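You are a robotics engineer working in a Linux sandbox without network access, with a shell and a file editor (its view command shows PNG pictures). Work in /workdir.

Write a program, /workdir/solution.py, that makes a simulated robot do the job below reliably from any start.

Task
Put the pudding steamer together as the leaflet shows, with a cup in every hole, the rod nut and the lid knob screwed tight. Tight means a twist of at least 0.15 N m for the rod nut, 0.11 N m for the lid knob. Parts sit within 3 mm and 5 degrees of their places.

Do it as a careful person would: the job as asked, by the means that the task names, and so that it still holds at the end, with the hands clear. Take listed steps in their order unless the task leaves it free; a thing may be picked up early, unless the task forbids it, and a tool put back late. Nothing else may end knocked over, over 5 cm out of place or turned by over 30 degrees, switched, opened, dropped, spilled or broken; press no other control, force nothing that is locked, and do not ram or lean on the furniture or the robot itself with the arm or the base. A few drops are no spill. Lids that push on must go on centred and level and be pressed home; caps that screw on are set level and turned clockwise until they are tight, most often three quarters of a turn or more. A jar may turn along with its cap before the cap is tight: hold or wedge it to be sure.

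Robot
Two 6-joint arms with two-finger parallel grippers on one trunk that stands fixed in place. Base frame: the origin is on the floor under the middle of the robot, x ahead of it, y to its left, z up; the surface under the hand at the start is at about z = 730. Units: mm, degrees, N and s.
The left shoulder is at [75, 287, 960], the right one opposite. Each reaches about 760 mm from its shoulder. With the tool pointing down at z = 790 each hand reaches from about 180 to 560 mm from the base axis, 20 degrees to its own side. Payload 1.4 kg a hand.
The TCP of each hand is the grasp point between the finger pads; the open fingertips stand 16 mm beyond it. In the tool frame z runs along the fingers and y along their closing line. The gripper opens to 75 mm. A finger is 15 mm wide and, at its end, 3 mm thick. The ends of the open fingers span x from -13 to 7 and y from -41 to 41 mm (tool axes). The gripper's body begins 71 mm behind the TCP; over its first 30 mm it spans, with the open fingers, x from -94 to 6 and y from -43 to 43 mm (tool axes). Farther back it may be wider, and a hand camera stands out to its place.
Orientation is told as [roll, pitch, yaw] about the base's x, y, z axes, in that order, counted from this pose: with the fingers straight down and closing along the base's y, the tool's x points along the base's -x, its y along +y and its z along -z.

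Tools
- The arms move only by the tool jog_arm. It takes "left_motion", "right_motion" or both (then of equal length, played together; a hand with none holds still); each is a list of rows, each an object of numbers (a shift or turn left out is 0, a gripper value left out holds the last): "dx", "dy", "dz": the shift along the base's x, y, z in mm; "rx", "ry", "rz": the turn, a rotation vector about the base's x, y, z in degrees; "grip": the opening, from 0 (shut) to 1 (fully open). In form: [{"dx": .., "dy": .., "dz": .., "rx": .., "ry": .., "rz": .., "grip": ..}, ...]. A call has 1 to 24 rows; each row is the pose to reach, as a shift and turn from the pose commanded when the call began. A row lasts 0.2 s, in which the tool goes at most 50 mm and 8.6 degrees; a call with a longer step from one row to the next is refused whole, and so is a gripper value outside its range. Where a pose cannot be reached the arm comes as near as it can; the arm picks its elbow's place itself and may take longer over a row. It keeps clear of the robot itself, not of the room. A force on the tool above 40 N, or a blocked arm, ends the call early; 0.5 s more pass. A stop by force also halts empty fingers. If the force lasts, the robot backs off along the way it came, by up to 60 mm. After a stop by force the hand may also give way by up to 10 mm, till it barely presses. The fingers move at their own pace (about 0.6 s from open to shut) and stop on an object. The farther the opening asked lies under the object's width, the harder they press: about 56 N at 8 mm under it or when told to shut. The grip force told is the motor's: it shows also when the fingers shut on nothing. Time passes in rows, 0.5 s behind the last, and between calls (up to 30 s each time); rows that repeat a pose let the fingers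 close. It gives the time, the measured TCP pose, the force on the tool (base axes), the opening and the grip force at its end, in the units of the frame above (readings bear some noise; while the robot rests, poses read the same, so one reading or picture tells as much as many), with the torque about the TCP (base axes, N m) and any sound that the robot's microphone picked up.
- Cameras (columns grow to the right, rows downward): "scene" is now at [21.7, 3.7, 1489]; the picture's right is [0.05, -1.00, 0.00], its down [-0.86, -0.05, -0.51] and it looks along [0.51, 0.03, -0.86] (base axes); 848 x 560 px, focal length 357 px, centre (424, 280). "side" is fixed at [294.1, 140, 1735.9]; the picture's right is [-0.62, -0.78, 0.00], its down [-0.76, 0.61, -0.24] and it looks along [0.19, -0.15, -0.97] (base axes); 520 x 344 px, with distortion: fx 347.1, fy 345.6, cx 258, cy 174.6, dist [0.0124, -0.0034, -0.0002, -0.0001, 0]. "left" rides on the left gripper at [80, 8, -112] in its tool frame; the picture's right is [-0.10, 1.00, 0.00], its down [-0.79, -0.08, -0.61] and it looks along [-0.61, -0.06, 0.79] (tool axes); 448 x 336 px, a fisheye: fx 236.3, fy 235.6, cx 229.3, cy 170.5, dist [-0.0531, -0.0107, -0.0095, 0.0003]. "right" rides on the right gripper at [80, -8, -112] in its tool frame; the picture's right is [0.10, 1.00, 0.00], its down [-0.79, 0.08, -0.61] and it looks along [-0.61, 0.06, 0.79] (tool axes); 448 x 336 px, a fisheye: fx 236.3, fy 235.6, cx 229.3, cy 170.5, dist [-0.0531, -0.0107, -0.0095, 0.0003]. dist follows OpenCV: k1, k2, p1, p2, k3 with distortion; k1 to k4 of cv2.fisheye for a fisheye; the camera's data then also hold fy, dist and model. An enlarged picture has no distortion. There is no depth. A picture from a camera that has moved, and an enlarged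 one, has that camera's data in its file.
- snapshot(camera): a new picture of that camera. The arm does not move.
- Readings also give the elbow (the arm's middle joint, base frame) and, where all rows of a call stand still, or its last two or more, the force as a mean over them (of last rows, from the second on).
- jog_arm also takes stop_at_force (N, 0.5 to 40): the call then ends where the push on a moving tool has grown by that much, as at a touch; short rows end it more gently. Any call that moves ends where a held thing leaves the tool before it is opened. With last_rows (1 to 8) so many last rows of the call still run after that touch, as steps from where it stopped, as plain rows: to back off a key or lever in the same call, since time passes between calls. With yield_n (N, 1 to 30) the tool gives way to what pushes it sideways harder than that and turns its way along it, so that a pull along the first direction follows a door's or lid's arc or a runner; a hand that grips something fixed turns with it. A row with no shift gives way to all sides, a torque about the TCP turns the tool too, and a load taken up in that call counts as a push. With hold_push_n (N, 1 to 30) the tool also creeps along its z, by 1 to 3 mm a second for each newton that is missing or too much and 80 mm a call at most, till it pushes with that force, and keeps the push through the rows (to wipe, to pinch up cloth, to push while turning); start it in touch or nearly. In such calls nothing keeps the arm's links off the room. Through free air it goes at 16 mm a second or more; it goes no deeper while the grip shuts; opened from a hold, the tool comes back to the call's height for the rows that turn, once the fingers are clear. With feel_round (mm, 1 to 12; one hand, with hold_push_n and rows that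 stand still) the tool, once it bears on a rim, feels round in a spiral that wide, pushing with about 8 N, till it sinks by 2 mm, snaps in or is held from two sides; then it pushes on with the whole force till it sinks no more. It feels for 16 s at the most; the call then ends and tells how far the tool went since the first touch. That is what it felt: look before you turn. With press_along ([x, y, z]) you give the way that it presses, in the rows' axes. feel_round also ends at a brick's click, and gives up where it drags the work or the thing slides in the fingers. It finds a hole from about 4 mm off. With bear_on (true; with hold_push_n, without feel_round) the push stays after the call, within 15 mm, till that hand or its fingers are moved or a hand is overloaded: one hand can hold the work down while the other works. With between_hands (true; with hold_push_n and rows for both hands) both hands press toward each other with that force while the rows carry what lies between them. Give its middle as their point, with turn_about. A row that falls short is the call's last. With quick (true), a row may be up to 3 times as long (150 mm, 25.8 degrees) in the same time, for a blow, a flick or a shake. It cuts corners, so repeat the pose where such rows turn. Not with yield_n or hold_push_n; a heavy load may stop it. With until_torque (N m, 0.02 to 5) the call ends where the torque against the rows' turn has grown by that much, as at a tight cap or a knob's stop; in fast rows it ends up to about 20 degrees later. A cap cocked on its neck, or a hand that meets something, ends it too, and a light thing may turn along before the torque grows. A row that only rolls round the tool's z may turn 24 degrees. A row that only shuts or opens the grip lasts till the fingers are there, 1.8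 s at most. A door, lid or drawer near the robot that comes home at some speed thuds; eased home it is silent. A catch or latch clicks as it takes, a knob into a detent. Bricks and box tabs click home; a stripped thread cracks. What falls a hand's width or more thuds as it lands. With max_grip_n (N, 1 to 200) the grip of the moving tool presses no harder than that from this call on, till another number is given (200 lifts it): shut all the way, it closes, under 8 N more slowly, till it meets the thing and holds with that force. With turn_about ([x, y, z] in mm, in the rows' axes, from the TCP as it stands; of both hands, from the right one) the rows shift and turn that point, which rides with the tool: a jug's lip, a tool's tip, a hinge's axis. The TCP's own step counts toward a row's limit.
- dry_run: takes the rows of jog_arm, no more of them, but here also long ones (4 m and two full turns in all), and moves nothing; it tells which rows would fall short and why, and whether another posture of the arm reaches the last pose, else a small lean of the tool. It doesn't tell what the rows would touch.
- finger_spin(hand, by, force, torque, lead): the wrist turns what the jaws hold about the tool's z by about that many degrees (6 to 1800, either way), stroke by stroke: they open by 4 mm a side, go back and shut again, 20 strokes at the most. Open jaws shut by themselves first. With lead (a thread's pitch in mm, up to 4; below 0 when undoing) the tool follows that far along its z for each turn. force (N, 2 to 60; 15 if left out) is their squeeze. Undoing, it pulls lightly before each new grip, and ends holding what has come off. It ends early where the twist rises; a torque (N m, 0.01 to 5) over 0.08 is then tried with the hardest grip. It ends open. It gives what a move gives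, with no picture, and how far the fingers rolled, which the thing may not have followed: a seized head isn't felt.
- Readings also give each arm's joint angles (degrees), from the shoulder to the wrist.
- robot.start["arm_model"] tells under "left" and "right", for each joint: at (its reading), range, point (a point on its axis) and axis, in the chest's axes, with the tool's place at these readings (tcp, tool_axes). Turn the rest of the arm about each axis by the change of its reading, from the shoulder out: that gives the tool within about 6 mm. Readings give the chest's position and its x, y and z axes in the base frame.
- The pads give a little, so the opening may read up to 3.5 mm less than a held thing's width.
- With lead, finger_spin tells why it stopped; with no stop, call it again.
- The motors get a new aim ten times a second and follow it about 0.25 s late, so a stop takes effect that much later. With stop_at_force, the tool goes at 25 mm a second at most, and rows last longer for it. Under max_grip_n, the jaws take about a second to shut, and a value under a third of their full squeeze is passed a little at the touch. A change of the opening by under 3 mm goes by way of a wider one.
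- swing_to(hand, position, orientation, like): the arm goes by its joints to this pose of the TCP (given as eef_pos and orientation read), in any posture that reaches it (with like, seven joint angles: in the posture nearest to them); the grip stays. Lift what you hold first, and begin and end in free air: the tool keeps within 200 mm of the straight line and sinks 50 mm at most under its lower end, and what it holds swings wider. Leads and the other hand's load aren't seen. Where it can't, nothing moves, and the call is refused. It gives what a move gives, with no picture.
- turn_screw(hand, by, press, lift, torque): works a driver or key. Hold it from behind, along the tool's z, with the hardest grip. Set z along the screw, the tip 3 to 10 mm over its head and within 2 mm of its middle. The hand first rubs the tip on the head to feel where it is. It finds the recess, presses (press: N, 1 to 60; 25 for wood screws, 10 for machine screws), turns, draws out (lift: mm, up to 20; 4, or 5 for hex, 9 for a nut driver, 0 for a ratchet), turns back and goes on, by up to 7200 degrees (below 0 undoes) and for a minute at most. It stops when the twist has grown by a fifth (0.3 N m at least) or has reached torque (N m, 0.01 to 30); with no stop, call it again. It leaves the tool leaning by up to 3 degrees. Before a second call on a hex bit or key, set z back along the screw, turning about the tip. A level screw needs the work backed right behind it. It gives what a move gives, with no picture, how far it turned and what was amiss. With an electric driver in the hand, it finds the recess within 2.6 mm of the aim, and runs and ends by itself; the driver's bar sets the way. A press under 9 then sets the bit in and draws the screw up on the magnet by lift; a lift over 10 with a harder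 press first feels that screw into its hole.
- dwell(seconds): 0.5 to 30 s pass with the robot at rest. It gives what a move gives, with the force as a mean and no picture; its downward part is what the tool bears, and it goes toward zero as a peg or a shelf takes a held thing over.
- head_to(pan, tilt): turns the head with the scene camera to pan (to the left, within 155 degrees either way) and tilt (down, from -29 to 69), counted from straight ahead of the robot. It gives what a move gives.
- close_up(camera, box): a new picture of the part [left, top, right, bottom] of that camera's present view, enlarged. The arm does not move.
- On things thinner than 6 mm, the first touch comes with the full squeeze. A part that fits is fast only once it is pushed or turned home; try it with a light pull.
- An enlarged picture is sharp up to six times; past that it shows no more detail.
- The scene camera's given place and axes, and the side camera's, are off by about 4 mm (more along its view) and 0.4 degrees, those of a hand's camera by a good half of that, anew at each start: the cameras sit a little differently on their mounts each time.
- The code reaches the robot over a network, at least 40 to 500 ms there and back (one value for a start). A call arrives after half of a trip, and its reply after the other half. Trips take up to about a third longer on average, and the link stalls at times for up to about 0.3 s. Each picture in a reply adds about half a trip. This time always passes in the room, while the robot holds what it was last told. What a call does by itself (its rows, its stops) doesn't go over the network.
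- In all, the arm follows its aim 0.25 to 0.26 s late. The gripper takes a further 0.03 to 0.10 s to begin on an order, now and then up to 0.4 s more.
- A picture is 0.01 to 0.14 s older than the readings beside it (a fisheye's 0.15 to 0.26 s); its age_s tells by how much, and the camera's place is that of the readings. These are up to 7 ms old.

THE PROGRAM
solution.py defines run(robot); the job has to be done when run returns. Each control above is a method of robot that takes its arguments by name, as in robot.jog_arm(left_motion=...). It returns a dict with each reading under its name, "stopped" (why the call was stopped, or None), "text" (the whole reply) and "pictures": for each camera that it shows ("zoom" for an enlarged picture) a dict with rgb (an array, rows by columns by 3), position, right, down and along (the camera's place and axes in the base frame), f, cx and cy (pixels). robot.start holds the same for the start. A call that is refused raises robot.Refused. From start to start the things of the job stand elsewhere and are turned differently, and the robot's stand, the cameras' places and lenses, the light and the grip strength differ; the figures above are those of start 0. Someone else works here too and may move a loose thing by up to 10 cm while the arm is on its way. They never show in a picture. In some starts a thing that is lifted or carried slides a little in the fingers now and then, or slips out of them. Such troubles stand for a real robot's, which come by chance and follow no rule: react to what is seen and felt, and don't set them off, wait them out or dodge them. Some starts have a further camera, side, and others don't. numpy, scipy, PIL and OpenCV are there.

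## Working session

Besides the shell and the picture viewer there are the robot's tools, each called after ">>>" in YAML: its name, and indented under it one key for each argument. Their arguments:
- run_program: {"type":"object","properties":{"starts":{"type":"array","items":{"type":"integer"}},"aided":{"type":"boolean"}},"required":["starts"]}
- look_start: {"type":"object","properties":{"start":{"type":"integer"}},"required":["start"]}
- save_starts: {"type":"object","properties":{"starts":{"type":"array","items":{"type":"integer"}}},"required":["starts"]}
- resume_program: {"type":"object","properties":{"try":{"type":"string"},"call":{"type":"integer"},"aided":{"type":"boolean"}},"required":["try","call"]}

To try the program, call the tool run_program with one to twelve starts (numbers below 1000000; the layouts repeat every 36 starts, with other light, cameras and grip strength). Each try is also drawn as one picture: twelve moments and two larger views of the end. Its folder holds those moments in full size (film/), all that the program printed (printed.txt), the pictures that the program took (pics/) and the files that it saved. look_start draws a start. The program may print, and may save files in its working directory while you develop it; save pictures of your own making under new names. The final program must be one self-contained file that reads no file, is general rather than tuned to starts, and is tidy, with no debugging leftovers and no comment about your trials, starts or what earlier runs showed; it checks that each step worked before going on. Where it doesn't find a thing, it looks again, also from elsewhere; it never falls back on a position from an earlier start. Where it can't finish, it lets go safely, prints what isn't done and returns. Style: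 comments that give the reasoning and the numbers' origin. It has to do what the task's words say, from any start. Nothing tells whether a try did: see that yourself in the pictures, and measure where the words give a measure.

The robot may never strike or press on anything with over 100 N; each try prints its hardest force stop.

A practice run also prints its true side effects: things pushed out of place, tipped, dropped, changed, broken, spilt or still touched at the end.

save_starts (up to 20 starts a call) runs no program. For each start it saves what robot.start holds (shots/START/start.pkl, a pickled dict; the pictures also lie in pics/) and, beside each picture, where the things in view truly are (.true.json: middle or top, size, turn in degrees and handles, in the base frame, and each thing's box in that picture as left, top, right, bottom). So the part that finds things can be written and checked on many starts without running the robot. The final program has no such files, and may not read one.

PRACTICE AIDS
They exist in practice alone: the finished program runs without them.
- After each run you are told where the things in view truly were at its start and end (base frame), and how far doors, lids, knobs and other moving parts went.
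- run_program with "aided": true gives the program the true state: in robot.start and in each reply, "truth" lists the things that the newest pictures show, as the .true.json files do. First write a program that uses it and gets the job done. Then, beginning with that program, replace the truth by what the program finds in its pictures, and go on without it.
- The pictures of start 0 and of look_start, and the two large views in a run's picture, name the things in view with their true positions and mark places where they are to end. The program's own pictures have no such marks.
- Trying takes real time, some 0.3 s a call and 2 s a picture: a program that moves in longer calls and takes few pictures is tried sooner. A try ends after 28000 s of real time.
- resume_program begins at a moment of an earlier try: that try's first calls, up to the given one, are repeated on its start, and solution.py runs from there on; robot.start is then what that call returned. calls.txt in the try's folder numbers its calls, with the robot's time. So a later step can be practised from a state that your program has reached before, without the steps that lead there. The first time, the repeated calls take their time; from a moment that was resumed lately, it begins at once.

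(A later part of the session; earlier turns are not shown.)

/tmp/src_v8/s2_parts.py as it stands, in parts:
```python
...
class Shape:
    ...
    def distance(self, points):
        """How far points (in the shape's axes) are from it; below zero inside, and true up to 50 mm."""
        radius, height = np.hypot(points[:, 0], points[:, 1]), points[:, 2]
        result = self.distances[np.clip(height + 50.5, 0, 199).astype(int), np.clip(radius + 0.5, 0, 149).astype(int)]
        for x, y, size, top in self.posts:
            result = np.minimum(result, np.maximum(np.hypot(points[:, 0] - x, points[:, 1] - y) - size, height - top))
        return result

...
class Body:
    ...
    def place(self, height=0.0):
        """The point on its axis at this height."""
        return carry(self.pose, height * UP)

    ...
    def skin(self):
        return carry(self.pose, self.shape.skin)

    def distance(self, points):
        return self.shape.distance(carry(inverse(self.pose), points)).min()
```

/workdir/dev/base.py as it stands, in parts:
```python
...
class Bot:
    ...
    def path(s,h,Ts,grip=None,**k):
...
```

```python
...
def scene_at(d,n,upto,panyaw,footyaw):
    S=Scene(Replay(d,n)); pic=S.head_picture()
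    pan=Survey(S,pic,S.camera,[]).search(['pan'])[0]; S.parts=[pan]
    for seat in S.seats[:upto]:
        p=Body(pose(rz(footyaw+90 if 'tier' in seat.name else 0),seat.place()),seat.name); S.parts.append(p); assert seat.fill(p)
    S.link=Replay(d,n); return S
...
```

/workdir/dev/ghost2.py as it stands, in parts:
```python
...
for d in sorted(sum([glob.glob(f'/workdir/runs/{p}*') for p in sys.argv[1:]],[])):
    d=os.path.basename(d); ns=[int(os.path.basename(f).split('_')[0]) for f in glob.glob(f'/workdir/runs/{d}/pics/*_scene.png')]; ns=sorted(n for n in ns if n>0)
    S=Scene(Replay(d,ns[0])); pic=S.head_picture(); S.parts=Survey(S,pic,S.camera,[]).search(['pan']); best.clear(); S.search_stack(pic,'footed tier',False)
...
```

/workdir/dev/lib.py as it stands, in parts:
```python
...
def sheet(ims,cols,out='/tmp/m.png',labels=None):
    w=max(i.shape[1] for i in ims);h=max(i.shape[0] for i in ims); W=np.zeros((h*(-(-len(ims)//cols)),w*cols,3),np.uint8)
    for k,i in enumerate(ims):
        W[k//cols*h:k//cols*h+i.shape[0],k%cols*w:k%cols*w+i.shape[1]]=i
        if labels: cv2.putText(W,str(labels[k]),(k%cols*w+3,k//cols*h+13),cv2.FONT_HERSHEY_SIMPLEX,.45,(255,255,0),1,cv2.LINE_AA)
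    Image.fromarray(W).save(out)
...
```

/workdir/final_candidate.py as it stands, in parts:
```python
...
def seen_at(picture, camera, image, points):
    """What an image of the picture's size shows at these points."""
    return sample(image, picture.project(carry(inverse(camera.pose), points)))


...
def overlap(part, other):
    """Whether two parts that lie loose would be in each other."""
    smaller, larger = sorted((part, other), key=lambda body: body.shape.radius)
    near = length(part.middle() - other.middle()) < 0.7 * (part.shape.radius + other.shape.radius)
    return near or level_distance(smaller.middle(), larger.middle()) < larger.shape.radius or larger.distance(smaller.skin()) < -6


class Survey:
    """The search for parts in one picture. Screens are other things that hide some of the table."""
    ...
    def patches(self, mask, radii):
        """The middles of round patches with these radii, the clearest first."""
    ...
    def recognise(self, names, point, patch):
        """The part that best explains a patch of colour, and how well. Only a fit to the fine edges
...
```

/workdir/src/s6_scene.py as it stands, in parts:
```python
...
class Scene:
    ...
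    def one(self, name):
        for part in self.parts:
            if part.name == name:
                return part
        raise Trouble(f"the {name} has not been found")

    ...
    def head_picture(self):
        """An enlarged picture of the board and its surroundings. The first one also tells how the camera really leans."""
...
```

View /tmp/m.png

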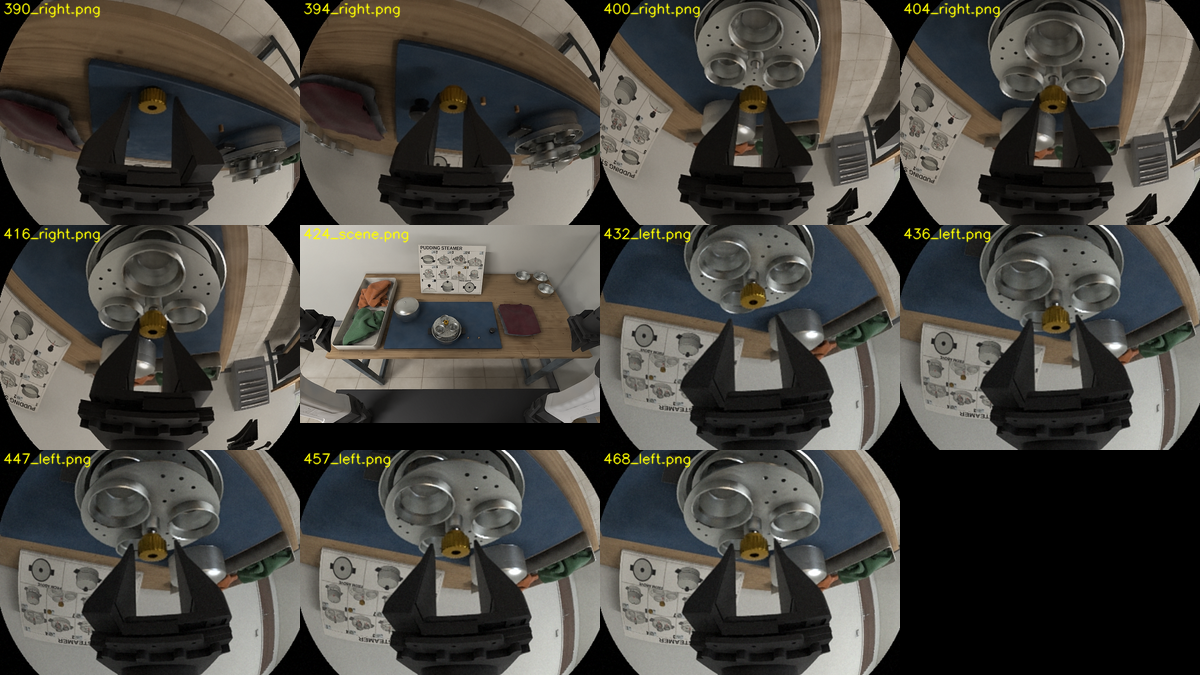

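```bash
cd /workdir/dev; timeout 400 python3 resurvey.py 032 033 041 045 047 048 2>&1 | cut -c1-220; python3 ghost.py | cut -c1-250; cd /workdir; python3 dev/build.py; diff /tmp/built_v8.py solution.py; cp solution.py /tmp/built_v9.py
```

```text
/032_start11 191  in put the cup sits 4 mm off its seat and leans by 2 degree | xxx......... xxxx........ missing [] worst 2 knob yaw ['0'] [] 2s
/032_start11 309  in look_at the cup is not where it was expected: 30% of its | xxx......... xxx......... missing [] worst 274 cup yaw ['0'] ['cup'] 13s
/032_start11 327  in look_at the footed tier is not where it was expected: 37 | xxx......... xxx......... missing [] worst 7 cup yaw ['-1'] ['cup', 'cup'] 20s
/032_start11 338  in look_at the footed tier is not where it was expected: 40 | xxx......... xxx......... missing [] worst 275 cup yaw ['-1'] ['cup'] 13s
/032_start15 67  in travel the right arm stopped: stopped in row 9 (right ha | ............ ............ missing [] worst 2 nut yaw [] [] 5s
/032_start15 137  in travel the right arm stopped: stopped in row 10 (right h | x........... x........... missing [] worst 2 nut yaw ['-0'] [] 3s
/032_start15 696  in slide the left arm stopped: stopped in row 7 (left hand) | xxxxxxxxxx.. xxxxxxxxxx.. missing [] worst 2 cup yaw ['-1', '-0'] [] 3s
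s/032_start3 164  in look_at the cup is not where it was expected: 0% of its  | xxx......... xxx......... missing [] worst 2 lid yaw ['0'] [] 3s
s/032_start3 320  in look_at the left hand's camera does not show what was ex | xxxxxxxx.... xxxxxxxx.... missing [] worst 2 cup yaw ['-1', '0'] [] 2s
s/032_start3 338  in look_at the left hand's camera does not show what was ex | xxxxxxxx.... xxxxxxxx.... missing [] worst 2 lid yaw ['-0', '0'] [] 2s
s/032_start3 355  in look_at the left hand's camera does not show what was ex | xxxxxxxx.... xxxxxxxx.... missing [] worst 2 lid yaw ['-0', '0'] [] 2s
/033_start10 278  in look_at the right hand's camera does not show what was e | xxxxxxxxx... xxxxxxxxx... missing [] worst 2 lid yaw ['0', '0'] [] 2s
/033_start10 295  in look_at the right hand's camera does not show what was e | xxxxxxxxx... xxxxxxxxx... missing [] worst 2 lid yaw ['0', '0'] [] 2s
/033_start11 224  in pull_pan the fingers closed to 13 mm on the footed tier | xxxxx....... xxxxx....... missing [] worst 2 cup yaw ['0'] [] 2s
/033_start11 599  in tighten the right arm stopped: stopped in row 3 (right h | xxxxxxxxxx.. xxxxxxxxxx.. missing [] worst 2 knob yaw ['-1', '2'] [] 2s
/033_start11 620  in tighten the left arm stopped: stopped in row 3 (left han | xxxxxxxxxx.. xxxxxxxxxx.. missing [] worst 2 knob yaw ['-1', '1'] [] 2s
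s/033_start3 325  in slide the left arm stopped: row 1 (row 1: the arm would  | xxxxxxxxx... xxxxxxxxx... missing [] worst 2 lid yaw ['-0', '-0'] [] 2s
/041_start77 292  in pull_pan the fingers closed to 16 mm on the footed tier | xxxxxxxx.... xxxxxxxx.... missing [] worst 1 cup yaw ['1', '0'] [] 2s
/041_start77 309  in pull_pan the fingers closed to 16 mm on the footed tier | xxxxxxxx.... xxxxxxxx.... missing [] worst 1 flat tier yaw ['0', '0'] [] 2s
/041_start82 235  in look_at the cup is not where it was expected: 0% of its  | xxxxxx...... xxxxxx...... missing [] worst 1 tube yaw ['1', '-0'] [] 3s
045_start113 72  in travel the right arm stopped: stopped in row 16 (right h | x........... x........... missing [] worst 3 cup yaw ['-0'] [] 2s
045_start113 223  in look_at the flat tier is not where it was expected: 5% o | xxxxx....... xxxxx....... missing [] worst 3 flat tier yaw ['-0'] [] 2s
/045_start42 225  in look_at the cup is not where it was expected: 2% of its  | xxxxxx...... xxxxxx...... missing [] worst 4 lid yaw ['-1', '-1'] [] 2s
/047_start22 223  in travel the right arm cannot reach [ 591. -188.  883.] | xxxxx....... xxxxx....... missing [] worst 2 lid yaw ['1'] [] 2s
/047_start22 301  in travel the left arm stopped: stopped in row 9 (left hand | xxxxxxx..... xxxxxxx..... missing [] worst 2 lid yaw ['1', '1'] [] 3s
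/047_start22 707  in look_at the lid is not where it was expected: 11% of its | xxxxxxxxxx.. xxxxxxxxxx.. missing [] worst 2 lid yaw ['0', '1'] [] 3s
/047_start22 766  in put the lid sits 6 mm off its seat and leans by 3 degree | xxxxxxxxxx.. xxxxxxxxxx.. missing [] worst 3 cup yaw ['0', '1'] ['lid'] 2s
/047_start56 647  in see_stack the pan is not where it was expected | xxxxxxxxxx.. xxxxxxxxxx.. missing [] worst 3 cup yaw ['-2', '2'] [] 2s
/047_start59 211  in pick the flat tier has left the fingers | xxxxx....... xxxxx....... missing [] worst 2 flat tier yaw ['-0'] [] 5s
/047_start59 212  in slide the right arm stopped: stopped in row 1 (right han | xxxxx....... xxxxx....... missing [] worst 2 flat tier yaw ['-0'] [] 5s
/048_start22 849  in put the lid has swung in the fingers, and may have pushe | xxxxxxxxxx.. xxxxxxxxxx.. missing [] worst 1 cup yaw ['0', '0'] [] 3s
729 (0.6896551724137931, 145, array([485.34, -54.36, 795.51]), 6.663132620831171) xxxxxxxxxx.. [('lid', array([532., 159., 790.])), ('knob', array([ 302., -423.,  744.]))] 4s
746 (0.6896551724137931, 145, array([485.75, -54.71, 789.15]), 8.180126259117838) xxxxxxxxxx.. [('lid', array([532., 159., 790.])), ('knob', array([ 302., -423.,  744.]))] 4s
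762 (0.6853146853146853, 143, array([497.88, -55.28, 790.58]), 0.0) xxxxxxxxxx.. [('lid', array([532., 159., 790.])), ('knob', array([ 302., -423.,  744.]))] 4s
787 (0.6597222222222222, 144, array([498.19, -55.59, 784.96]), 0.0) xxxxxxxxxx.. [('lid', array([532., 159., 790.])), ('knob', array([ 302., -423.,  744.]))] 4s
796 (0.7034482758620689, 145, array([484.73, -54.74, 790.33]), 10.290321613107995) xxxxxxxxxx.. [('lid', array([532., 159., 790.])), ('knob', array([ 302., -423.,  744.]))] 4s
unused arg edges_from frame
unused arg edges_from eye
undefined set()
2330 lines; longest 149
1304a1305,1315
>     def shows_through(self, picture, part):
>         """Whether the steamer's edges are seen where a part would hide them. Behind a real one, under a fifth are met by chance."""
>         stack, sums = self.stack(), []
>         fit = Fit([picture], self.camera, stack, self.play(2.5)).search().refine()
>         for screens in ([], [part]):
>             fit.screens = screens
>             fit.refine((2,))
>             sums.append(np.sum([(fit.support(other) * fit.count(other), fit.count(other)) for other in stack], axis=0))
>         met, hidden = sums[0] - sums[1]
>         return met > 0.25 * hidden + 10
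> 
1307c1318
<         A part in a seat meets over 70 % of its edges, and an empty seat under 60 %."""
---
>         A part in a seat meets over 70 % of its edges. So may one that is not there, where they run along the pan's rim."""
1337c1348,1350
<         if merit > (0.6 if everywhere else 0.72) and not any(level_distance(part.middle(), place) < 10 for _, place in self.ruled_out):
---
>         if merit < (0.6 if everywhere else 0.72) or any(level_distance(part.middle(), place) < 10 for _, place in self.ruled_out):
>             return
>         if name not in LARGE or not self.shows_through(picture, part):
```

>>> run_program:
  starts: [31,32,33,34]

```text
start 31: the program ran to its end; ended at 1491 s after 886 calls; force stops 0; side effects: none; picture: runs/052_start31/film.png
truly, at the start (base frame, mm): steamer pan middle [540.0, -70.0, 765.0], turned -90.0 degrees; footed tier middle [337.0, -138.0, 788.0], turned -17.0 degrees; spacer tube middle [431.0, -267.0, 762.0], turned -37.0 degrees; flat tier middle [581.0, -294.0, 750.0], turned 75.0 degrees; pudding cup middle [273.0, 226.0, 751.0], turned -91.0 degrees; pudding cup middle [270.0, 153.0, 751.0], turned -139.0 degrees; pudding cup middle [305.0, 75.0, 758.0], turned -113.0 degrees; pudding cup middle [413.0, 213.0, 758.0], turned 90.0 degrees; pudding cup middle [413.0, 132.0, 758.0], turned 90.0 degrees; pudding cup middle [413.0, 51.0, 758.0], turned 90.0 degrees; domed lid middle [545.0, 152.0, 791.0], turned 90.0 degrees; rod nut middle [446.0, -339.0, 751.0], turned -137.0 degrees; lid knob middle [306.0, -425.0, 744.0], turned -8.0 degrees; steamer board middle [465.0, -70.0, 741.0], turned -90.0 degrees; folded maroon t-shirt middle [485.0, -523.0, 761.0], turned -89.0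 degrees; folded grey t-shirt middle [493.0, -518.0, 740.0], turned -91.0 degrees
truly, at the end (base frame, mm): steamer pan middle [502.0, -61.0, 765.0], turned -94.0 degrees; footed tier middle [502.0, -61.0, 791.0], turned -92.0 degrees; spacer tube middle [502.0, -61.0, 790.0], turned -80.0 degrees; flat tier middle [502.0, -61.0, 818.0], turned 30.0 degrees; pudding cup middle [481.0, -96.0, 809.0], turned 131.0 degrees; pudding cup middle [482.0, -26.0, 809.0], turned 76.0 degrees; pudding cup middle [544.0, -63.0, 766.0], turned 153.0 degrees; pudding cup middle [480.0, -96.0, 766.0], turned -4.0 degrees; pudding cup middle [543.0, -61.0, 809.0], turned 6.0 degrees; pudding cup middle [483.0, -25.0, 766.0], turned 8.0 degrees; domed lid middle [502.0, -62.0, 825.0], turned 44.0 degrees; rod nut middle [502.0, -61.0, 836.0], turned -150.0 degrees; lid knob middle [502.0, -62.0, 878.0], turned 85.0 degrees; green t-shirt middle [436.0, 390.0, 760.0], its own corners (two of the hem, then the upper outer ends) [[457.0, 435.0, 736.0], [423.0, 383.0, 761.0], [525.0, 479.0, 736.0], [353.0, 420.0, 735.0]], the middle of its top edge [533.0, 310.0, 737.0], 20% lying open; folded maroon t-shirt middle [485.0, -523.0, 761.0], turned -89.0 degrees; folded grey t-shirt middle [493.0, -518.0, 740.0], turned -91.0 degrees
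The steamer is put together.

start 32: the program ran to its end; ended at 1429 s after 869 calls; force stops 0; side effects: none; picture: runs/052_start32/film.png
truly, at the start (base frame, mm): steamer pan middle [590.0, 30.0, 765.0], turned -90.0 degrees; footed tier middle [396.0, 25.0, 788.0], turned -98.0 degrees; spacer tube middle [432.0, -156.0, 762.0], turned -156.0 degrees; flat tier middle [558.0, -170.0, 750.0], turned -78.0 degrees; pudding cup middle [382.0, 313.0, 758.0], turned 90.0 degrees; pudding cup middle [382.0, 232.0, 758.0], turned 90.0 degrees; pudding cup middle [382.0, 151.0, 758.0], turned 90.0 degrees; pudding cup middle [463.0, 313.0, 758.0], turned 90.0 degrees; pudding cup middle [463.0, 232.0, 758.0], turned 90.0 degrees; pudding cup middle [463.0, 151.0, 758.0], turned 90.0 degrees; domed lid middle [595.0, 252.0, 791.0], turned 90.0 degrees; rod nut middle [318.0, -132.0, 742.0], turned 87.0 degrees; lid knob middle [376.0, -193.0, 756.0], turned -35.0 degrees; steamer board middle [515.0, 30.0, 741.0], turned -90.0 degrees; folded maroon t-shirt middle [535.0, -423.0, 761.0], turned -89.0 degrees; folded grey t-shirt middle [543.0, -418.0, 740.0], turned -91.0 degrees
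truly, at the end (base frame, mm): steamer pan middle [496.0, 4.0, 765.0], turned -90.0 degrees; footed tier middle [495.0, 5.0, 791.0], turned -148.0 degrees; spacer tube middle [495.0, 5.0, 790.0], turned 153.0 degrees; flat tier middle [495.0, 5.0, 818.0], turned -148.0 degrees; pudding cup middle [514.0, 43.0, 766.0], turned -11.0 degrees; pudding cup middle [518.0, -30.0, 766.0], turned 22.0 degrees; pudding cup middle [454.0, 4.0, 766.0], turned 6.0 degrees; pudding cup middle [519.0, -30.0, 809.0], turned -7.0 degrees; pudding cup middle [515.0, 40.0, 809.0], turned 8.0 degrees; pudding cup middle [456.0, 3.0, 809.0], turned -8.0 degrees; domed lid middle [496.0, 4.0, 825.0], turned 28.0 degrees; rod nut middle [495.0, 5.0, 836.0], turned -111.0 degrees; lid knob middle [496.0, 4.0, 878.0], turned -7.0 degrees; green t-shirt middle [486.0, 490.0, 760.0], its own corners (two of the hem, then the upper outer ends) [[507.0, 535.0, 736.0], [472.0, 483.0, 761.0], [575.0, 579.0, 736.0], [403.0, 520.0, 735.0]], the middle of its top edge [583.0, 410.0, 737.0], 20% lying open; folded maroon t-shirt middle [535.0, -423.0, 761.0], turned -89.0 degrees; folded grey t-shirt middle [543.0, -418.0, 740.0], turned -91.0 degrees
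The steamer is put together.

start 33: the program ran to its end; ended at 1402 s after 890 calls; force stops 0; side effects: none; picture: runs/052_start33/film.png
truly, at the start (base frame, mm): steamer pan middle [640.0, 30.0, 765.0], turned -90.0 degrees; footed tier middle [473.0, 40.0, 788.0], turned -90.0 degrees; spacer tube middle [375.0, -176.0, 750.0], turned -169.0 degrees; flat tier middle [640.0, -192.0, 750.0], turned -90.0 degrees; pudding cup middle [399.0, 321.0, 758.0], turned 107.0 degrees; pudding cup middle [369.0, 238.0, 751.0], turned 46.0 degrees; pudding cup middle [432.0, 151.0, 758.0], turned 90.0 degrees; pudding cup middle [495.0, 315.0, 758.0], turned -47.0 degrees; pudding cup middle [488.0, 240.0, 758.0], turned -88.0 degrees; pudding cup middle [513.0, 151.0, 758.0], turned 90.0 degrees; domed lid middle [645.0, 252.0, 791.0], turned 90.0 degrees; rod nut middle [540.0, -126.0, 751.0], turned 9.0 degrees; lid knob middle [396.0, -95.0, 756.0], turned 17.0 degrees; steamer board middle [565.0, 30.0, 741.0], turned -90.0 degrees
truly, at the end (base frame, mm): steamer pan middle [501.0, -28.0, 765.0], turned -95.0 degrees; footed tier middle [501.0, -28.0, 791.0], turned -155.0 degrees; spacer tube middle [501.0, -28.0, 790.0], turned 126.0 degrees; flat tier middle [501.0, -28.0, 818.0], turned -154.0 degrees; pudding cup middle [525.0, 6.0, 766.0], turned -1.0 degrees; pudding cup middle [461.0, -27.0, 809.0], turned -118.0 degrees; pudding cup middle [461.0, -25.0, 766.0], turned 6.0 degrees; pudding cup middle [518.0, -66.0, 809.0], turned -157.0 degrees; pudding cup middle [519.0, -65.0, 766.0], turned -172.0 degrees; pudding cup middle [524.0, 4.0, 809.0], turned -8.0 degrees; domed lid middle [501.0, -29.0, 825.0], turned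 40.0 degrees; rod nut middle [501.0, -28.0, 836.0], turned 30.0 degrees; lid knob middle [501.0, -29.0, 878.0], turned 44.0 degrees; green t-shirt middle [536.0, 490.0, 760.0], its own corners (two of the hem, then the upper outer ends) [[557.0, 535.0, 736.0], [522.0, 483.0, 761.0], [625.0, 579.0, 736.0], [453.0, 520.0, 735.0]], the middle of its top edge [633.0, 410.0, 737.0], 20% lying open; folded maroon t-shirt middle [585.0, -423.0, 761.0], turned -89.0 degrees; folded grey t-shirt middle [593.0, -418.0, 740.0], turned -91.0 degrees
The steamer is put together.

start 34: the program ran to its end; ended at 1147 s after 495 calls; force stops 0; side effects: none; picture: runs/052_start34/film.png
truly, at the start (base frame, mm): steamer pan middle [542.0, 32.0, 765.0], turned -90.0 degrees; footed tier middle [375.0, 41.0, 788.0], turned -90.0 degrees; spacer tube middle [258.0, -143.0, 750.0], turned -63.0 degrees; flat tier middle [543.0, -190.0, 750.0], turned -90.0 degrees; pudding cup middle [334.0, 314.0, 758.0], turned 90.0 degrees; pudding cup middle [334.0, 233.0, 758.0], turned 90.0 degrees; pudding cup middle [334.0, 152.0, 758.0], turned 90.0 degrees; pudding cup middle [415.0, 315.0, 758.0], turned 90.0 degrees; pudding cup middle [415.0, 234.0, 758.0], turned 90.0 degrees; pudding cup middle [415.0, 153.0, 758.0], turned 90.0 degrees; domed lid middle [547.0, 254.0, 791.0], turned 90.0 degrees; rod nut middle [302.0, -229.0, 751.0], turned -142.0 degrees; lid knob middle [388.0, -175.0, 756.0], turned 64.0 degrees; steamer board middle [467.0, 32.0, 741.0], turned -90.0 degrees; folded maroon t-shirt middle [485.0, -423.0, 761.0], turned -89.0 degrees; folded grey t-shirt middle [493.0, -418.0, 740.0], turned -91.0 degrees
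truly, at the end (base frame, mm): steamer pan middle [506.0, 41.0, 765.0], turned -90.0 degrees; footed tier middle [507.0, 39.0, 791.0], turned -79.0 degrees; spacer tube middle [506.0, 40.0, 790.0], turned -9.0 degrees; flat tier middle [567.0, -103.0, 750.0], turned -90.0 degrees; pudding cup middle [481.0, 69.0, 766.0], turned 28.0 degrees; pudding cup middle [494.0, -1.0, 766.0], turned 25.0 degrees; pudding cup middle [548.0, 47.0, 766.0], turned 106.0 degrees; pudding cup middle [415.0, 315.0, 758.0], turned 90.0 degrees; pudding cup middle [415.0, 234.0, 758.0], turned 90.0 degrees; pudding cup middle [415.0, 153.0, 758.0], turned 90.0 degrees; domed lid middle [547.0, 254.0, 791.0], turned 90.0 degrees; rod nut middle [302.0, -229.0, 751.0], turned -142.0 degrees; lid knob middle [388.0, -175.0, 756.0], turned 64.0 degrees; green t-shirt middle [436.0, 490.0, 760.0], its own corners (two of the hem, then the upper outer ends) [[457.0, 535.0, 736.0], [422.0, 483.0, 761.0], [525.0, 579.0, 736.0], [353.0, 520.0, 735.0]], the middle of its top edge [533.0, 410.0, 737.0], 20% lying open; folded maroon t-shirt middle [485.0, -423.0, 761.0], turned -89.0 degrees; folded grey t-shirt middle [493.0, -418.0, 740.0], turned -91.0 degrees
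Setback: the flat tier is not where it was expected: 2% of its edges are seen.
Setback: a flat tier has not been found.
Setback: a flat tier has not been found.
Setback: a flat tier has not been found.
Setback: a flat tier has not been found.
Setback: a flat tier has not been found.
Setback: a flat tier has not been found.
Setback: a flat tier has not been found.
Setback: a flat tier has not been found.
Setback: a flat tier has not been found.
Setback: a flat tier has not been found.
Setback: a flat tier has not been found.
Not done: flat tier, cup, cup, cup, nut, lid, knob.
```

```bash
cd /workdir/dev; ls ../runs/052_start34/pics | grep scene.png | tr '\n' ' '; cat > miss.py <<'E'
from ghost import *
d='052_start34'; ns=sorted(int(os.path.basename(f).split('_')[0]) for f in glob.glob(f'/workdir/runs/{d}/pics/*_scene.png'))
S=scene_at(d,ns[2],5,-90,-79); pic=S.head_picture()
sv=Survey(S,pic,S.camera,S.parts)
g=np.uint8(sv.grey*255)[::-1,::-1]; 
rgb=np.uint8(np.clip(pic.rgb,0,255))
top=np.uint8(np.clip(seen_at(pic,S.camera,np.float32(pic.rgb),sv.grid),0,255))[::-1,::-1]
sheet([rgb[:700,:1300],np.hstack([top,np.dstack([g]*3)])],1)
for p,near in sv.patches(sv.grey,(70,)): print(p)
E
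rm -f /tmp/m.png; python3 miss.py
```

```text
000_scene.png 005_scene.png 253_scene.png 281_scene.png 308_scene.png 335_scene.png 362_scene.png 389_scene.png 415_scene.png 441_scene.png 467_scene.png 493_scene.png 519_scene.png [570.81 274.58 742.  ]
[ 560.29 -101.41  742.  ]
[ 756.2  -169.68  742.  ]
[345.07 462.89 742.  ]
[756.62 132.32 742.  ]
[519.07 462.65 742.  ]
[ 202.09 -246.91  742.  ]
[204.45   9.08 742.  ]
[756.32 -85.68 742.  ]
[202.73 219.09 742.  ]
[202.89 335.08 742.  ]
[398.7  196.82 742.  ]
[ 203.94 -356.92  742.  ]
[202.61 127.09 742.  ]
```

View /tmp/m.png

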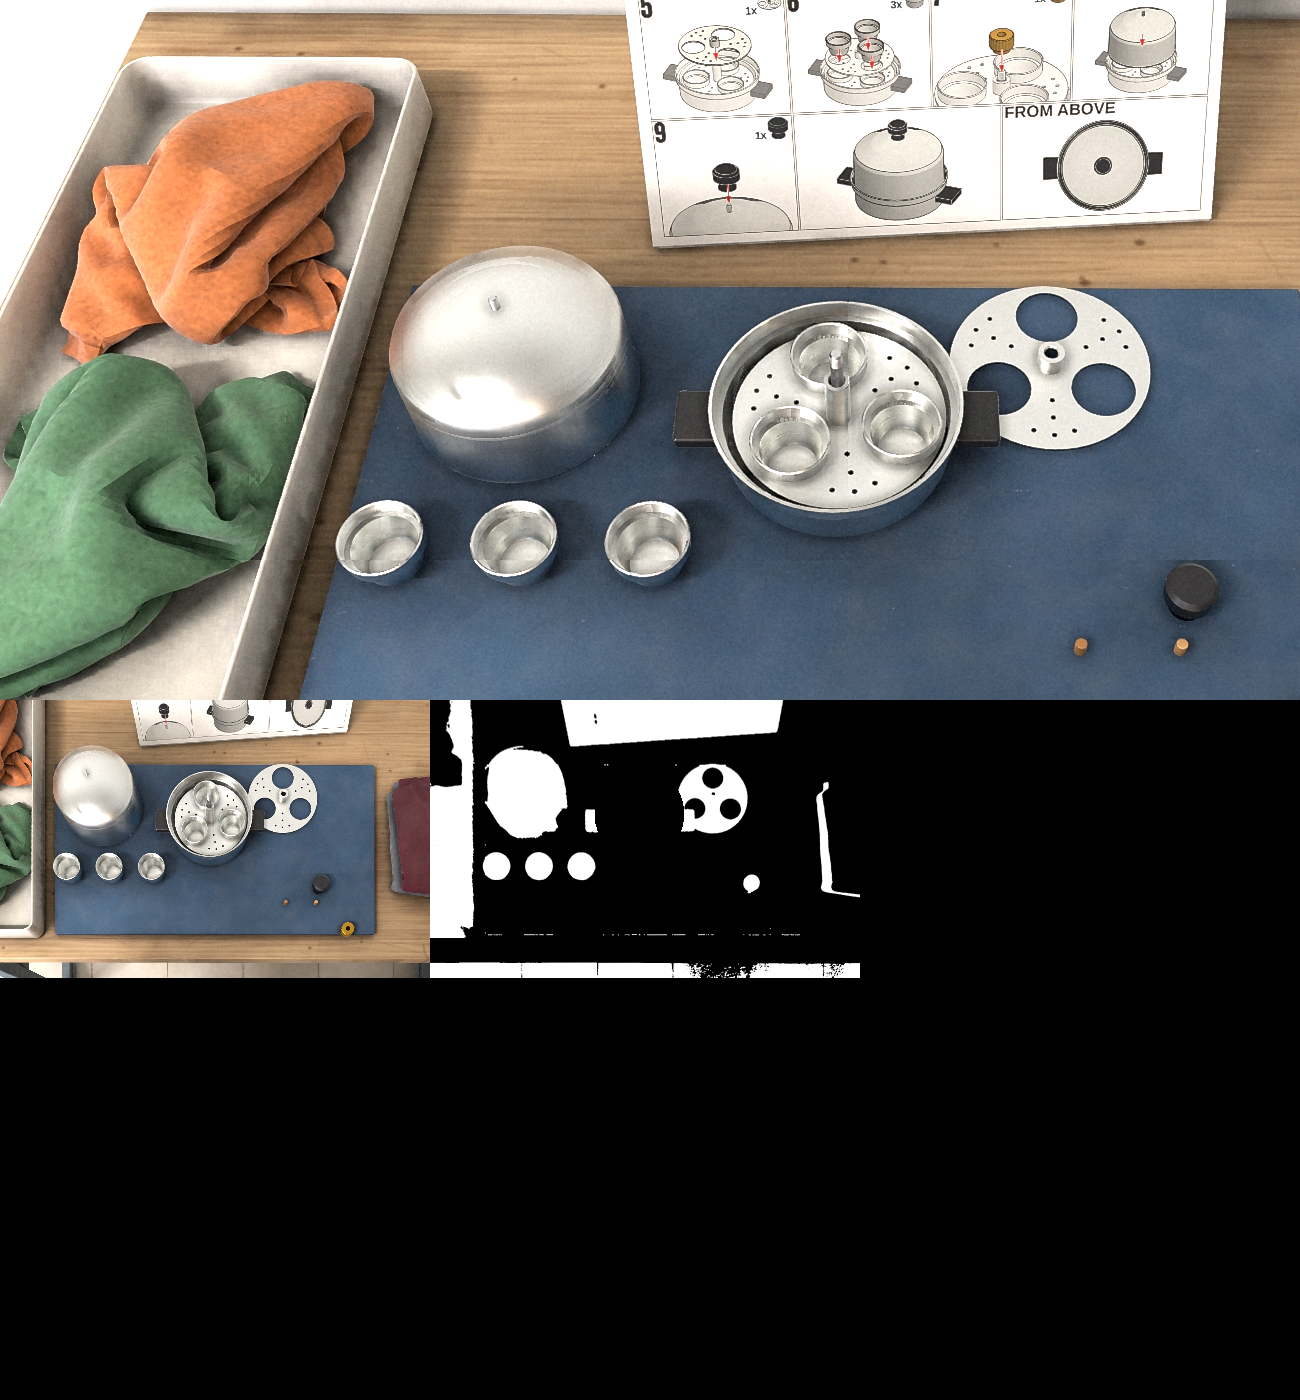

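```bash
cd /workdir/dev; cat >> miss.py <<'E'
for p,near in sv.patches(sv.grey,(70,)):
    m,part=sv.recognise(['flat tier'],p,sv.grey*near); print(p,m,part.place(),[(o.name,overlap(part,o)) for o in S.parts if overlap(part,o)],S.one('pan').distance(part.skin()),S.one('pan').shape.radius)
    if p[1]<0: break
E
python3 miss.py | tail -3; cat ../src/s2_parts.py
```

```text
[202.61 127.09 742.  ]
[570.81 274.58 742.  ] -0.045655980706214905 [575.22 281.25 742.  ] [] 68.0 81.0
[ 560.29 -101.41  742.  ] 0.8252850770950317 [ 558.81 -101.38  742.  ] [('pan', np.True_)] -9.08400149513406 81.0
# ======================================================================================
# The steamer's parts. Each is a solid of revolution with its origin in the middle of its
# underside; the sizes were measured on the parts in enlarged pictures.
# ======================================================================================

TABLE = 730.0  # the height of the surface, as given
BOARD_THICKNESS = 12.0
BOARD_HALF = np.array([170.0, 319.5])

# Columns of an edge point: where it is, the way its edge runs, the way into the face it bounds,
# a point just off the surface for testing sight, whether that face is the brighter side (+1),
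# the darker (-1) or either (0), and by how many mm the drawing may be off.
PLACE, TANGENT, INWARD, PROBE, SHADE, SLACK = slice(0, 3), slice(3, 6), slice(6, 9), slice(9, 12), 12, 13


def edge_rows(place, tangent, inward, probe, shade, slack):
    columns = np.broadcast_arrays(place, tangent, inward, place + probe)
    return np.c_[np.hstack(columns), np.tile([shade, slack], (len(place), 1))]


def ring(radius, height, kind, shade=0, slack=0.1, centre=(0, 0)):
    """A circular edge: round a face that looks up ("top"), a hole in one ("hole"), or a wall's lower end ("foot")."""
    angles = np.linspace(0, 2 * np.pi, int(np.clip(10 * np.sqrt(radius) - 8, 6, 80)), endpoint=False)
    out = np.stack([np.cos(angles), np.sin(angles), 0 * angles], 1)
    inward, probe = {"top": (-out, 0.5 * UP), "hole": (out, 0.5 * UP), "foot": (UP, 0.5 * out)}[kind]
    return edge_rows([*centre, height] + radius * out, np.cross(UP, out), inward, probe, shade, slack)


def line(start, end, inward, shade=0, slack=0.1, spacing=3.0):
    start, end = np.array(start, float), np.array(end, float)
    count = max(2, int(length(end - start) / spacing))
    places = start + (np.arange(count)[:, None] + 0.5) / count * (end - start)
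    return edge_rows(places, unit(end - start), inward, 0.5 * UP - 0.5 * np.array(inward), shade, slack)


def rectangle(near, far, half_width, height, **style):
    """The outline of a level face that runs along x."""
    corners = np.array([[near, -half_width, height], [far, -half_width, height],
                        [far, half_width, height], [near, half_width, height]])
    return np.concatenate([line(a, b, np.cross(UP, unit(b - a)), **style)
                           for a, b in zip(corners, np.roll(corners, -1, 0))])


class Shape:
    """A turned shape: its outline as (radius, height), its edges, and walls whose contours show.
    Upright posts, each as (x, y, radius, height), stand for what is not round."""

    def __init__(self, outline, edges, walls=(), holes=(), dome=(), feet=(), posts=()):
        self.outline, self.edges = np.array(outline, float), np.concatenate(edges)
        self.walls, self.holes, self.dome, self.posts = walls, holes, np.array(dome, float), posts
        self.radius, self.height = self.outline.max(0)
        self.skin = np.concatenate([ring(*corner, "top")[:, PLACE] for corner in outline] + [np.reshape(feet, (-1, 3))])
        # A map, in mm by radius and height, of the distance to the shape with all under it filled in.
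        solid = np.zeros((200, 150), np.uint8)
        for (r0, z0), (r1, z1) in zip(self.outline, self.outline[1:]):
            cv2.fillPoly(solid, [np.int32(np.round([(r0, 50), (r0, z0 + 50), (r1, z1 + 50), (r1, 50)]))], 1)
        self.distances = cv2.distanceTransform(1 - solid, cv2.DIST_L2, 5) - cv2.distanceTransform(solid, cv2.DIST_L2, 5)

    def distance(self, points):
        """How far points (in the shape's axes) are from it; below zero inside, and true up to 50 mm."""
        radius, height = np.hypot(points[:, 0], points[:, 1]), points[:, 2]
        result = self.distances[np.clip(height + 50.5, 0, 199).astype(int), np.clip(radius + 0.5, 0, 149).astype(int)]
        for x, y, size, top in self.posts:
            result = np.minimum(result, np.maximum(np.hypot(points[:, 0] - x, points[:, 1] - y) - size, height - top))
        return result

    def edges_from(self, frame, eye):
        """All edge points, with the contours as they run when seen from the eye."""
        rows = [self.edges]
        local = carry(inverse(frame), eye)
        for (r0, z0), (r1, z1), shade, slack in self.walls:
            taper = (r1 - r0) / (z1 - z0)
            cosine = (r0 + taper * (local[2] - z0)) / (length(local[:2]) + 1e-9)
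            if abs(cosine) < 1:
                for side in (-1, 1):
                    out = toward(heading(local) + side * np.degrees(np.arccos(cosine)))
                    rows.append(line(r0 * out + z0 * UP, r1 * out + z1 * UP, -out, shade, slack, 2.5))
        for below, corner, above in zip(self.dome, self.dome[1:], self.dome[2:]):
            # A dome's contour runs where the slope below a corner and the slope above it face different ways.
            points = ring(*corner, "top", 0, 0.4)
            out, sight = -points[:, INWARD], local - points[:, PLACE]
            facing = [(out * sight).sum(1) * dz - sight[:, 2] * dr > 0 for dr, dz in (corner - below, above - corner)]
            points[:, INWARD] -= UP
            points[:, PROBE] += 0.5 * out
            rows.append(points[facing[0] != facing[1]])
        rows = np.concatenate(rows)
        axes = frame[:3, :3].T
        return np.c_[carry(frame, rows[:, PLACE]), rows[:, TANGENT] @ axes, rows[:, INWARD] @ axes,
                     carry(frame, rows[:, PROBE]), rows[:, SHADE:]]

    def hides(self, points, eye):
        """Whether the shape stands between each point and the eye (both in its own axes)."""
        rays, middle = eye - points, UP * self.height / 2 - points
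        share = np.clip((rays * middle).sum(1) / (rays ** 2).sum(1), 0, 1)
        near = np.linalg.norm(middle - share[:, None] * rays, axis=1) < np.hypot(self.radius, self.height / 2)
        result = np.zeros(len(points), bool)
        if not near.any():
            return result
        (x, y, z), (dx, dy, dz) = points[near].T[:, :, None], rays[near].T[:, :, None]
        (r0, z0), (r1, z1) = self.outline[:-1].T, self.outline[1:].T
        level = z0 == z1
        taper = (r1 - r0) / np.where(level, 1, z1 - z0)
        radius, growth = r0 + taper * (z - z0), taper * dz
        a, b, c = dx * dx + dy * dy - growth ** 2, x * dx + y * dy - radius * growth, x * x + y * y - radius ** 2
        with np.errstate(invalid="ignore", divide="ignore"):
            for sign in (-1, 1):
                t = np.where(level, (z0 - z) / dz, (-b + sign * np.sqrt(b * b - a * c)) / a)
                hit_x, hit_y, hit_z = x + t * dx, y + t * dy, z + t * dz
                reach = np.hypot(hit_x, hit_y)
                hit = (t > 0) & (t < 1) & np.where(level, (reach - r0) * (reach - r1) < 0, (hit_z - z0) * (hit_z - z1) < 0)
                for hole_x, hole_y in self.holes:
                    hit &= np.hypot(hit_x - hole_x, hit_y - hole_y) > HOLE_RADIUS
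                result[near] |= hit.any(1)
        return result


class Board(Shape):
    """The board that the parts are laid out on; its origin is in the middle of its top."""

    def hides(self, points, eye):
        crossing = points + (eye - points) * (points[:, 2:] / (points[:, 2:] - eye[2]))
        return (points[:, 2] < 0) & (abs(crossing[:, :2]) < BOARD_HALF).all(1)


HOLE_RADIUS = 21.8
HOLES = [41.0 * toward(angle)[:2] for angle in (0, 120, 240)]
STEAM_HOLES = [radius * toward(angle + side)[:2] for angle in (60, 180, 300)
               for radius, side in ((30, 0), (44, 0), (58, 0), (56, 14), (56, -14))]
DOME = [(75.9, 1), (74.2, 58.9), (71.1, 65.1), (64.3, 69.8), (55.6, 74.6), (42, 80.3), (22, 85.3), (3, 87.8)]


def plate_edges(height):
    return ([ring(69, height, "top", 1)] + [ring(HOLE_RADIUS, height, "hole", 1, centre=hole) for hole in HOLES]
            + [ring(2, height, "hole", 1, 0.2, hole) for hole in STEAM_HOLES])


def bore_edges(height):
    """The mouth of the tube or of the flat tier's hub: a bright face, a chamfer and the dark bore."""
    return [ring(8, height, "top", 1), ring(5.6, height, "hole", 1, 0.15), ring(4.4, height - 1.3, "hole", 1, 0.15)]


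SHAPES = {
    "board": Board([(0, 0)], [rectangle(-BOARD_HALF[0], BOARD_HALF[0], BOARD_HALF[1], 0, slack=1.0, spacing=15)],
                   posts=[(-110, y, 5, 12) for y in (-142, -202)]),
    "pan": Shape([(0, 0), (72, 0), (74, 32), (80, 34), (81, 45.3), (79, 45.3), (78, 34), (72, 34), (71, 2), (0, 2)],
                 [ring(81, 45.3, "top", 1, 0.3)] + [rectangle(*ends, 19.5, 29.5, slack=0.8) for ends in ((-103, -60), (60, 103))],
                 posts=[(x, y, 11, 30) for x in (-94, -80, 80, 94) for y in (-10, 10)]),
    "footed tier": Shape([(0, 23.7), (69, 23.7), (69, 25.7), (4, 25.7), (4, 92), (3, 93.4), (0, 93.4)],
                         plate_edges(25.7) + [ring(3, 93.4, "top", 1)], [((4, 28), (4, 91), 0, 0.1)], HOLES,
                         feet=[51 * toward(angle) for angle in (60, 180, 300)]),
    "flat tier": Shape([(4.4, 0), (69, 0), (69, 2.2), (8, 2.2), (8, 16), (5.6, 16), (4.4, 14.7), (4.4, 0)],
                       plate_edges(2.2) + bore_edges(16), [((8, 3), (8, 16), 0, 0.1)], HOLES),
    "cup": Shape([(0, 0), (16.6, 0), (21.2, 19.8), (24.7, 20), (24.7, 30), (25.5, 31.3), (23.9, 31.3), (23.9, 21), (20.4, 21),
                  (15.6, 1), (0, 1)],
                 [ring(25.6, 31.3, "top", 1, 0.2), ring(20.4, 21, "hole", 0, 0.2), ring(15.4, 1, "top", 0, 0.3),
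                  ring(24.7, 20, "foot", 0, 0.4), ring(16.6, 0, "foot", 0, 0.4)],
                 [((16.6, 0), (21.2, 19.8), 0, 0.4), ((24.7, 20), (24.7, 30), 0, 0.4)]),
    "tube": Shape([(4.4, 0), (8, 0), (8, 40), (5.6, 40), (4.4, 38.7), (4.4, 0)],
                  bore_edges(40) + [ring(8, 0, "foot")], [((8, 1), (8, 39), 0, 0.1)]),
    "nut": Shape([(4.1, 0), (9, 0), (9, 5), (12.4, 5), (12.4, 17), (11.5, 17.7), (4.1, 17.7), (4.1, 0)],
                 [ring(12.3, 17.2, "top", 1, 0.4), ring(4.1, 17.7, "hole", 1), ring(12.4, 5, "foot", 0, 0.4),
                  ring(9, 0, "foot", 0, 0.2)], [((12.5, 5), (12.5, 17), 0, 0.3), ((9, 0), (9, 5), 0, 0.2)]),
    # The lid's wall mirrors what is round it, so its edges there count for little.
    "lid": Shape(DOME + [(3, 96.8), (1.7, 98), (0, 98)], [ring(75.9, 1, "foot", 0, 2), ring(3, 87.8, "foot", 0, 0.2), ring(1.7, 98, "top")],
                 [(*DOME[:2], 0, 2), ((3, 88), (3, 96.8), 0, 0.1)], dome=DOME),
    "knob": Shape([(0, 0), (10.8, 0), (10.8, 12), (16, 14), (16, 24.2), (13.1, 27.2), (0, 27.2)],
                  [ring(13.1, 27.2, "top"), ring(16, 24.2, "top"), ring(16, 14, "foot", 0, 0.3),
                   ring(10.8, 0, "foot", 0, 0.3)], [((16, 14), (16, 24), 0, 0.1), ((10.8, 0), (10.8, 12), 0, 0.2)]),
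}


def resting(shape, axes, spot):
    """The pose in which a shape with these axes just touches the surface, its middle over the spot."""
    return pose(axes, spot - axes[:, 2] * [1, 1, 0] * shape.height / 2 - (shape.skin @ axes[2]).min() * UP)


class Gripper:
    """The gripper at one opening, in the tool's axes. A finger is a three-cornered plate: its edge on the
    camera's side is straight, its end 10 mm wide and 3 mm thick, and its far edge slants back at 45 degrees."""

    def __init__(self, opening):
        self.half = opening / 2

    @staticmethod
    def thickness(depth):
        return np.interp(depth, [-50, -10, 16], [24, 7.7, 2.9])

    def edges_from(self, frame, eye):
        """The fingers' outline as the hand's camera sees it; this is only used in the tool's axes."""
        rows = []
        for side in (-1, 1):
            tip, knee, root = ([5.5, side * (self.half + self.thickness(z)), z] for z in (16, -10, -30))
            across = np.array([0, side, 0])
            rows += [line(tip, knee, -across, -1, 0.2, 1.5), line(knee, root, -across, -1, 0.3, 1.5),
                     line([5.5, side * self.half, 16], tip, -UP, -1, 0.1, 0.5),
                     line([-4.5, side * self.half, 16], [-40, side * self.half, -20], across, -1, 0.3)]
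        return np.concatenate(rows)

    def hides(self, points, eye):
        """Whether a finger or the body, each grown by 1.5 mm, stands between each point and the eye."""
        blocks = [[((1, 0, 0), 7), ((0, 0, 1), 17.5), ((-1, 0, 1.1), 24), ((0, -side, 0), 1.5 - self.half),
                   ((0, side, 0.3), self.half + 9.2), ((0, 0, -1), 70)] for side in (-1, 1)]
        blocks.append([((1, 0, 0), 9), ((-1, 0, 0), 96), ((0, 1, 0), 65), ((0, -1, 0), 65), ((0, 0, 1), -56), ((0, 0, -1), 200)])
        result = np.zeros(len(points), bool)
        for block in blocks:
            normals, limits = (np.array(column, float) for column in zip(*block))
            rate = (eye - points) @ normals.T + 1e-9
            crossing = (limits - points @ normals.T) / rate
            result |= np.where(rate < 0, crossing, 0).max(1).clip(0) < np.where(rate > 0, crossing, 1).min(1).clip(None, 1)
        return result

    def points(self):
        """Points on the fingers, the body and the camera, for keeping clear of things."""
        rim = [(5.5, z) for z in range(16, -57, -8)] + [(-4.5 - s, 16 - s) for s in range(0, 45, 5)] + [(-64, -38), (-80, -48)]
        fingers = [(x, side * (self.half + outer * self.thickness(z)), z) for x, z in rim for side in (-1, 1) for outer in (0, 1)]
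        body = itertools.product((-94, -70, -45, -20, 6), (-50, -25, 0, 25, 50), (-58, -100))
        camera = itertools.product((65, 82, 99), (-22, 0, 22), (-100, -118, -136))
        return np.array(fingers + list(body) + list(camera), float)


KNOWN = np.array([0.4, 0.4, 0.2, 0.15, 0.15, 0.3])  # the doubt in the pose of a part at rest that has been seen well


class Body:
    """Anything with a pose; a part also has a name and a shape."""

    def __init__(self, frame, name=None, shape=None):
        self.pose, self.name, self.shape = frame, name, shape or SHAPES.get(name)
        self.doubt = KNOWN  # standard deviations of the pose: three shifts and three turns, in the base's axes

    def place(self, height=0.0):
        """The point on its axis at this height."""
        return carry(self.pose, height * UP)

    def middle(self):
        return self.place(self.shape.height / 2)

    def skin(self):
        return carry(self.pose, self.shape.skin)

    def distance(self, points):
        return self.shape.distance(carry(inverse(self.pose), points)).min()
```

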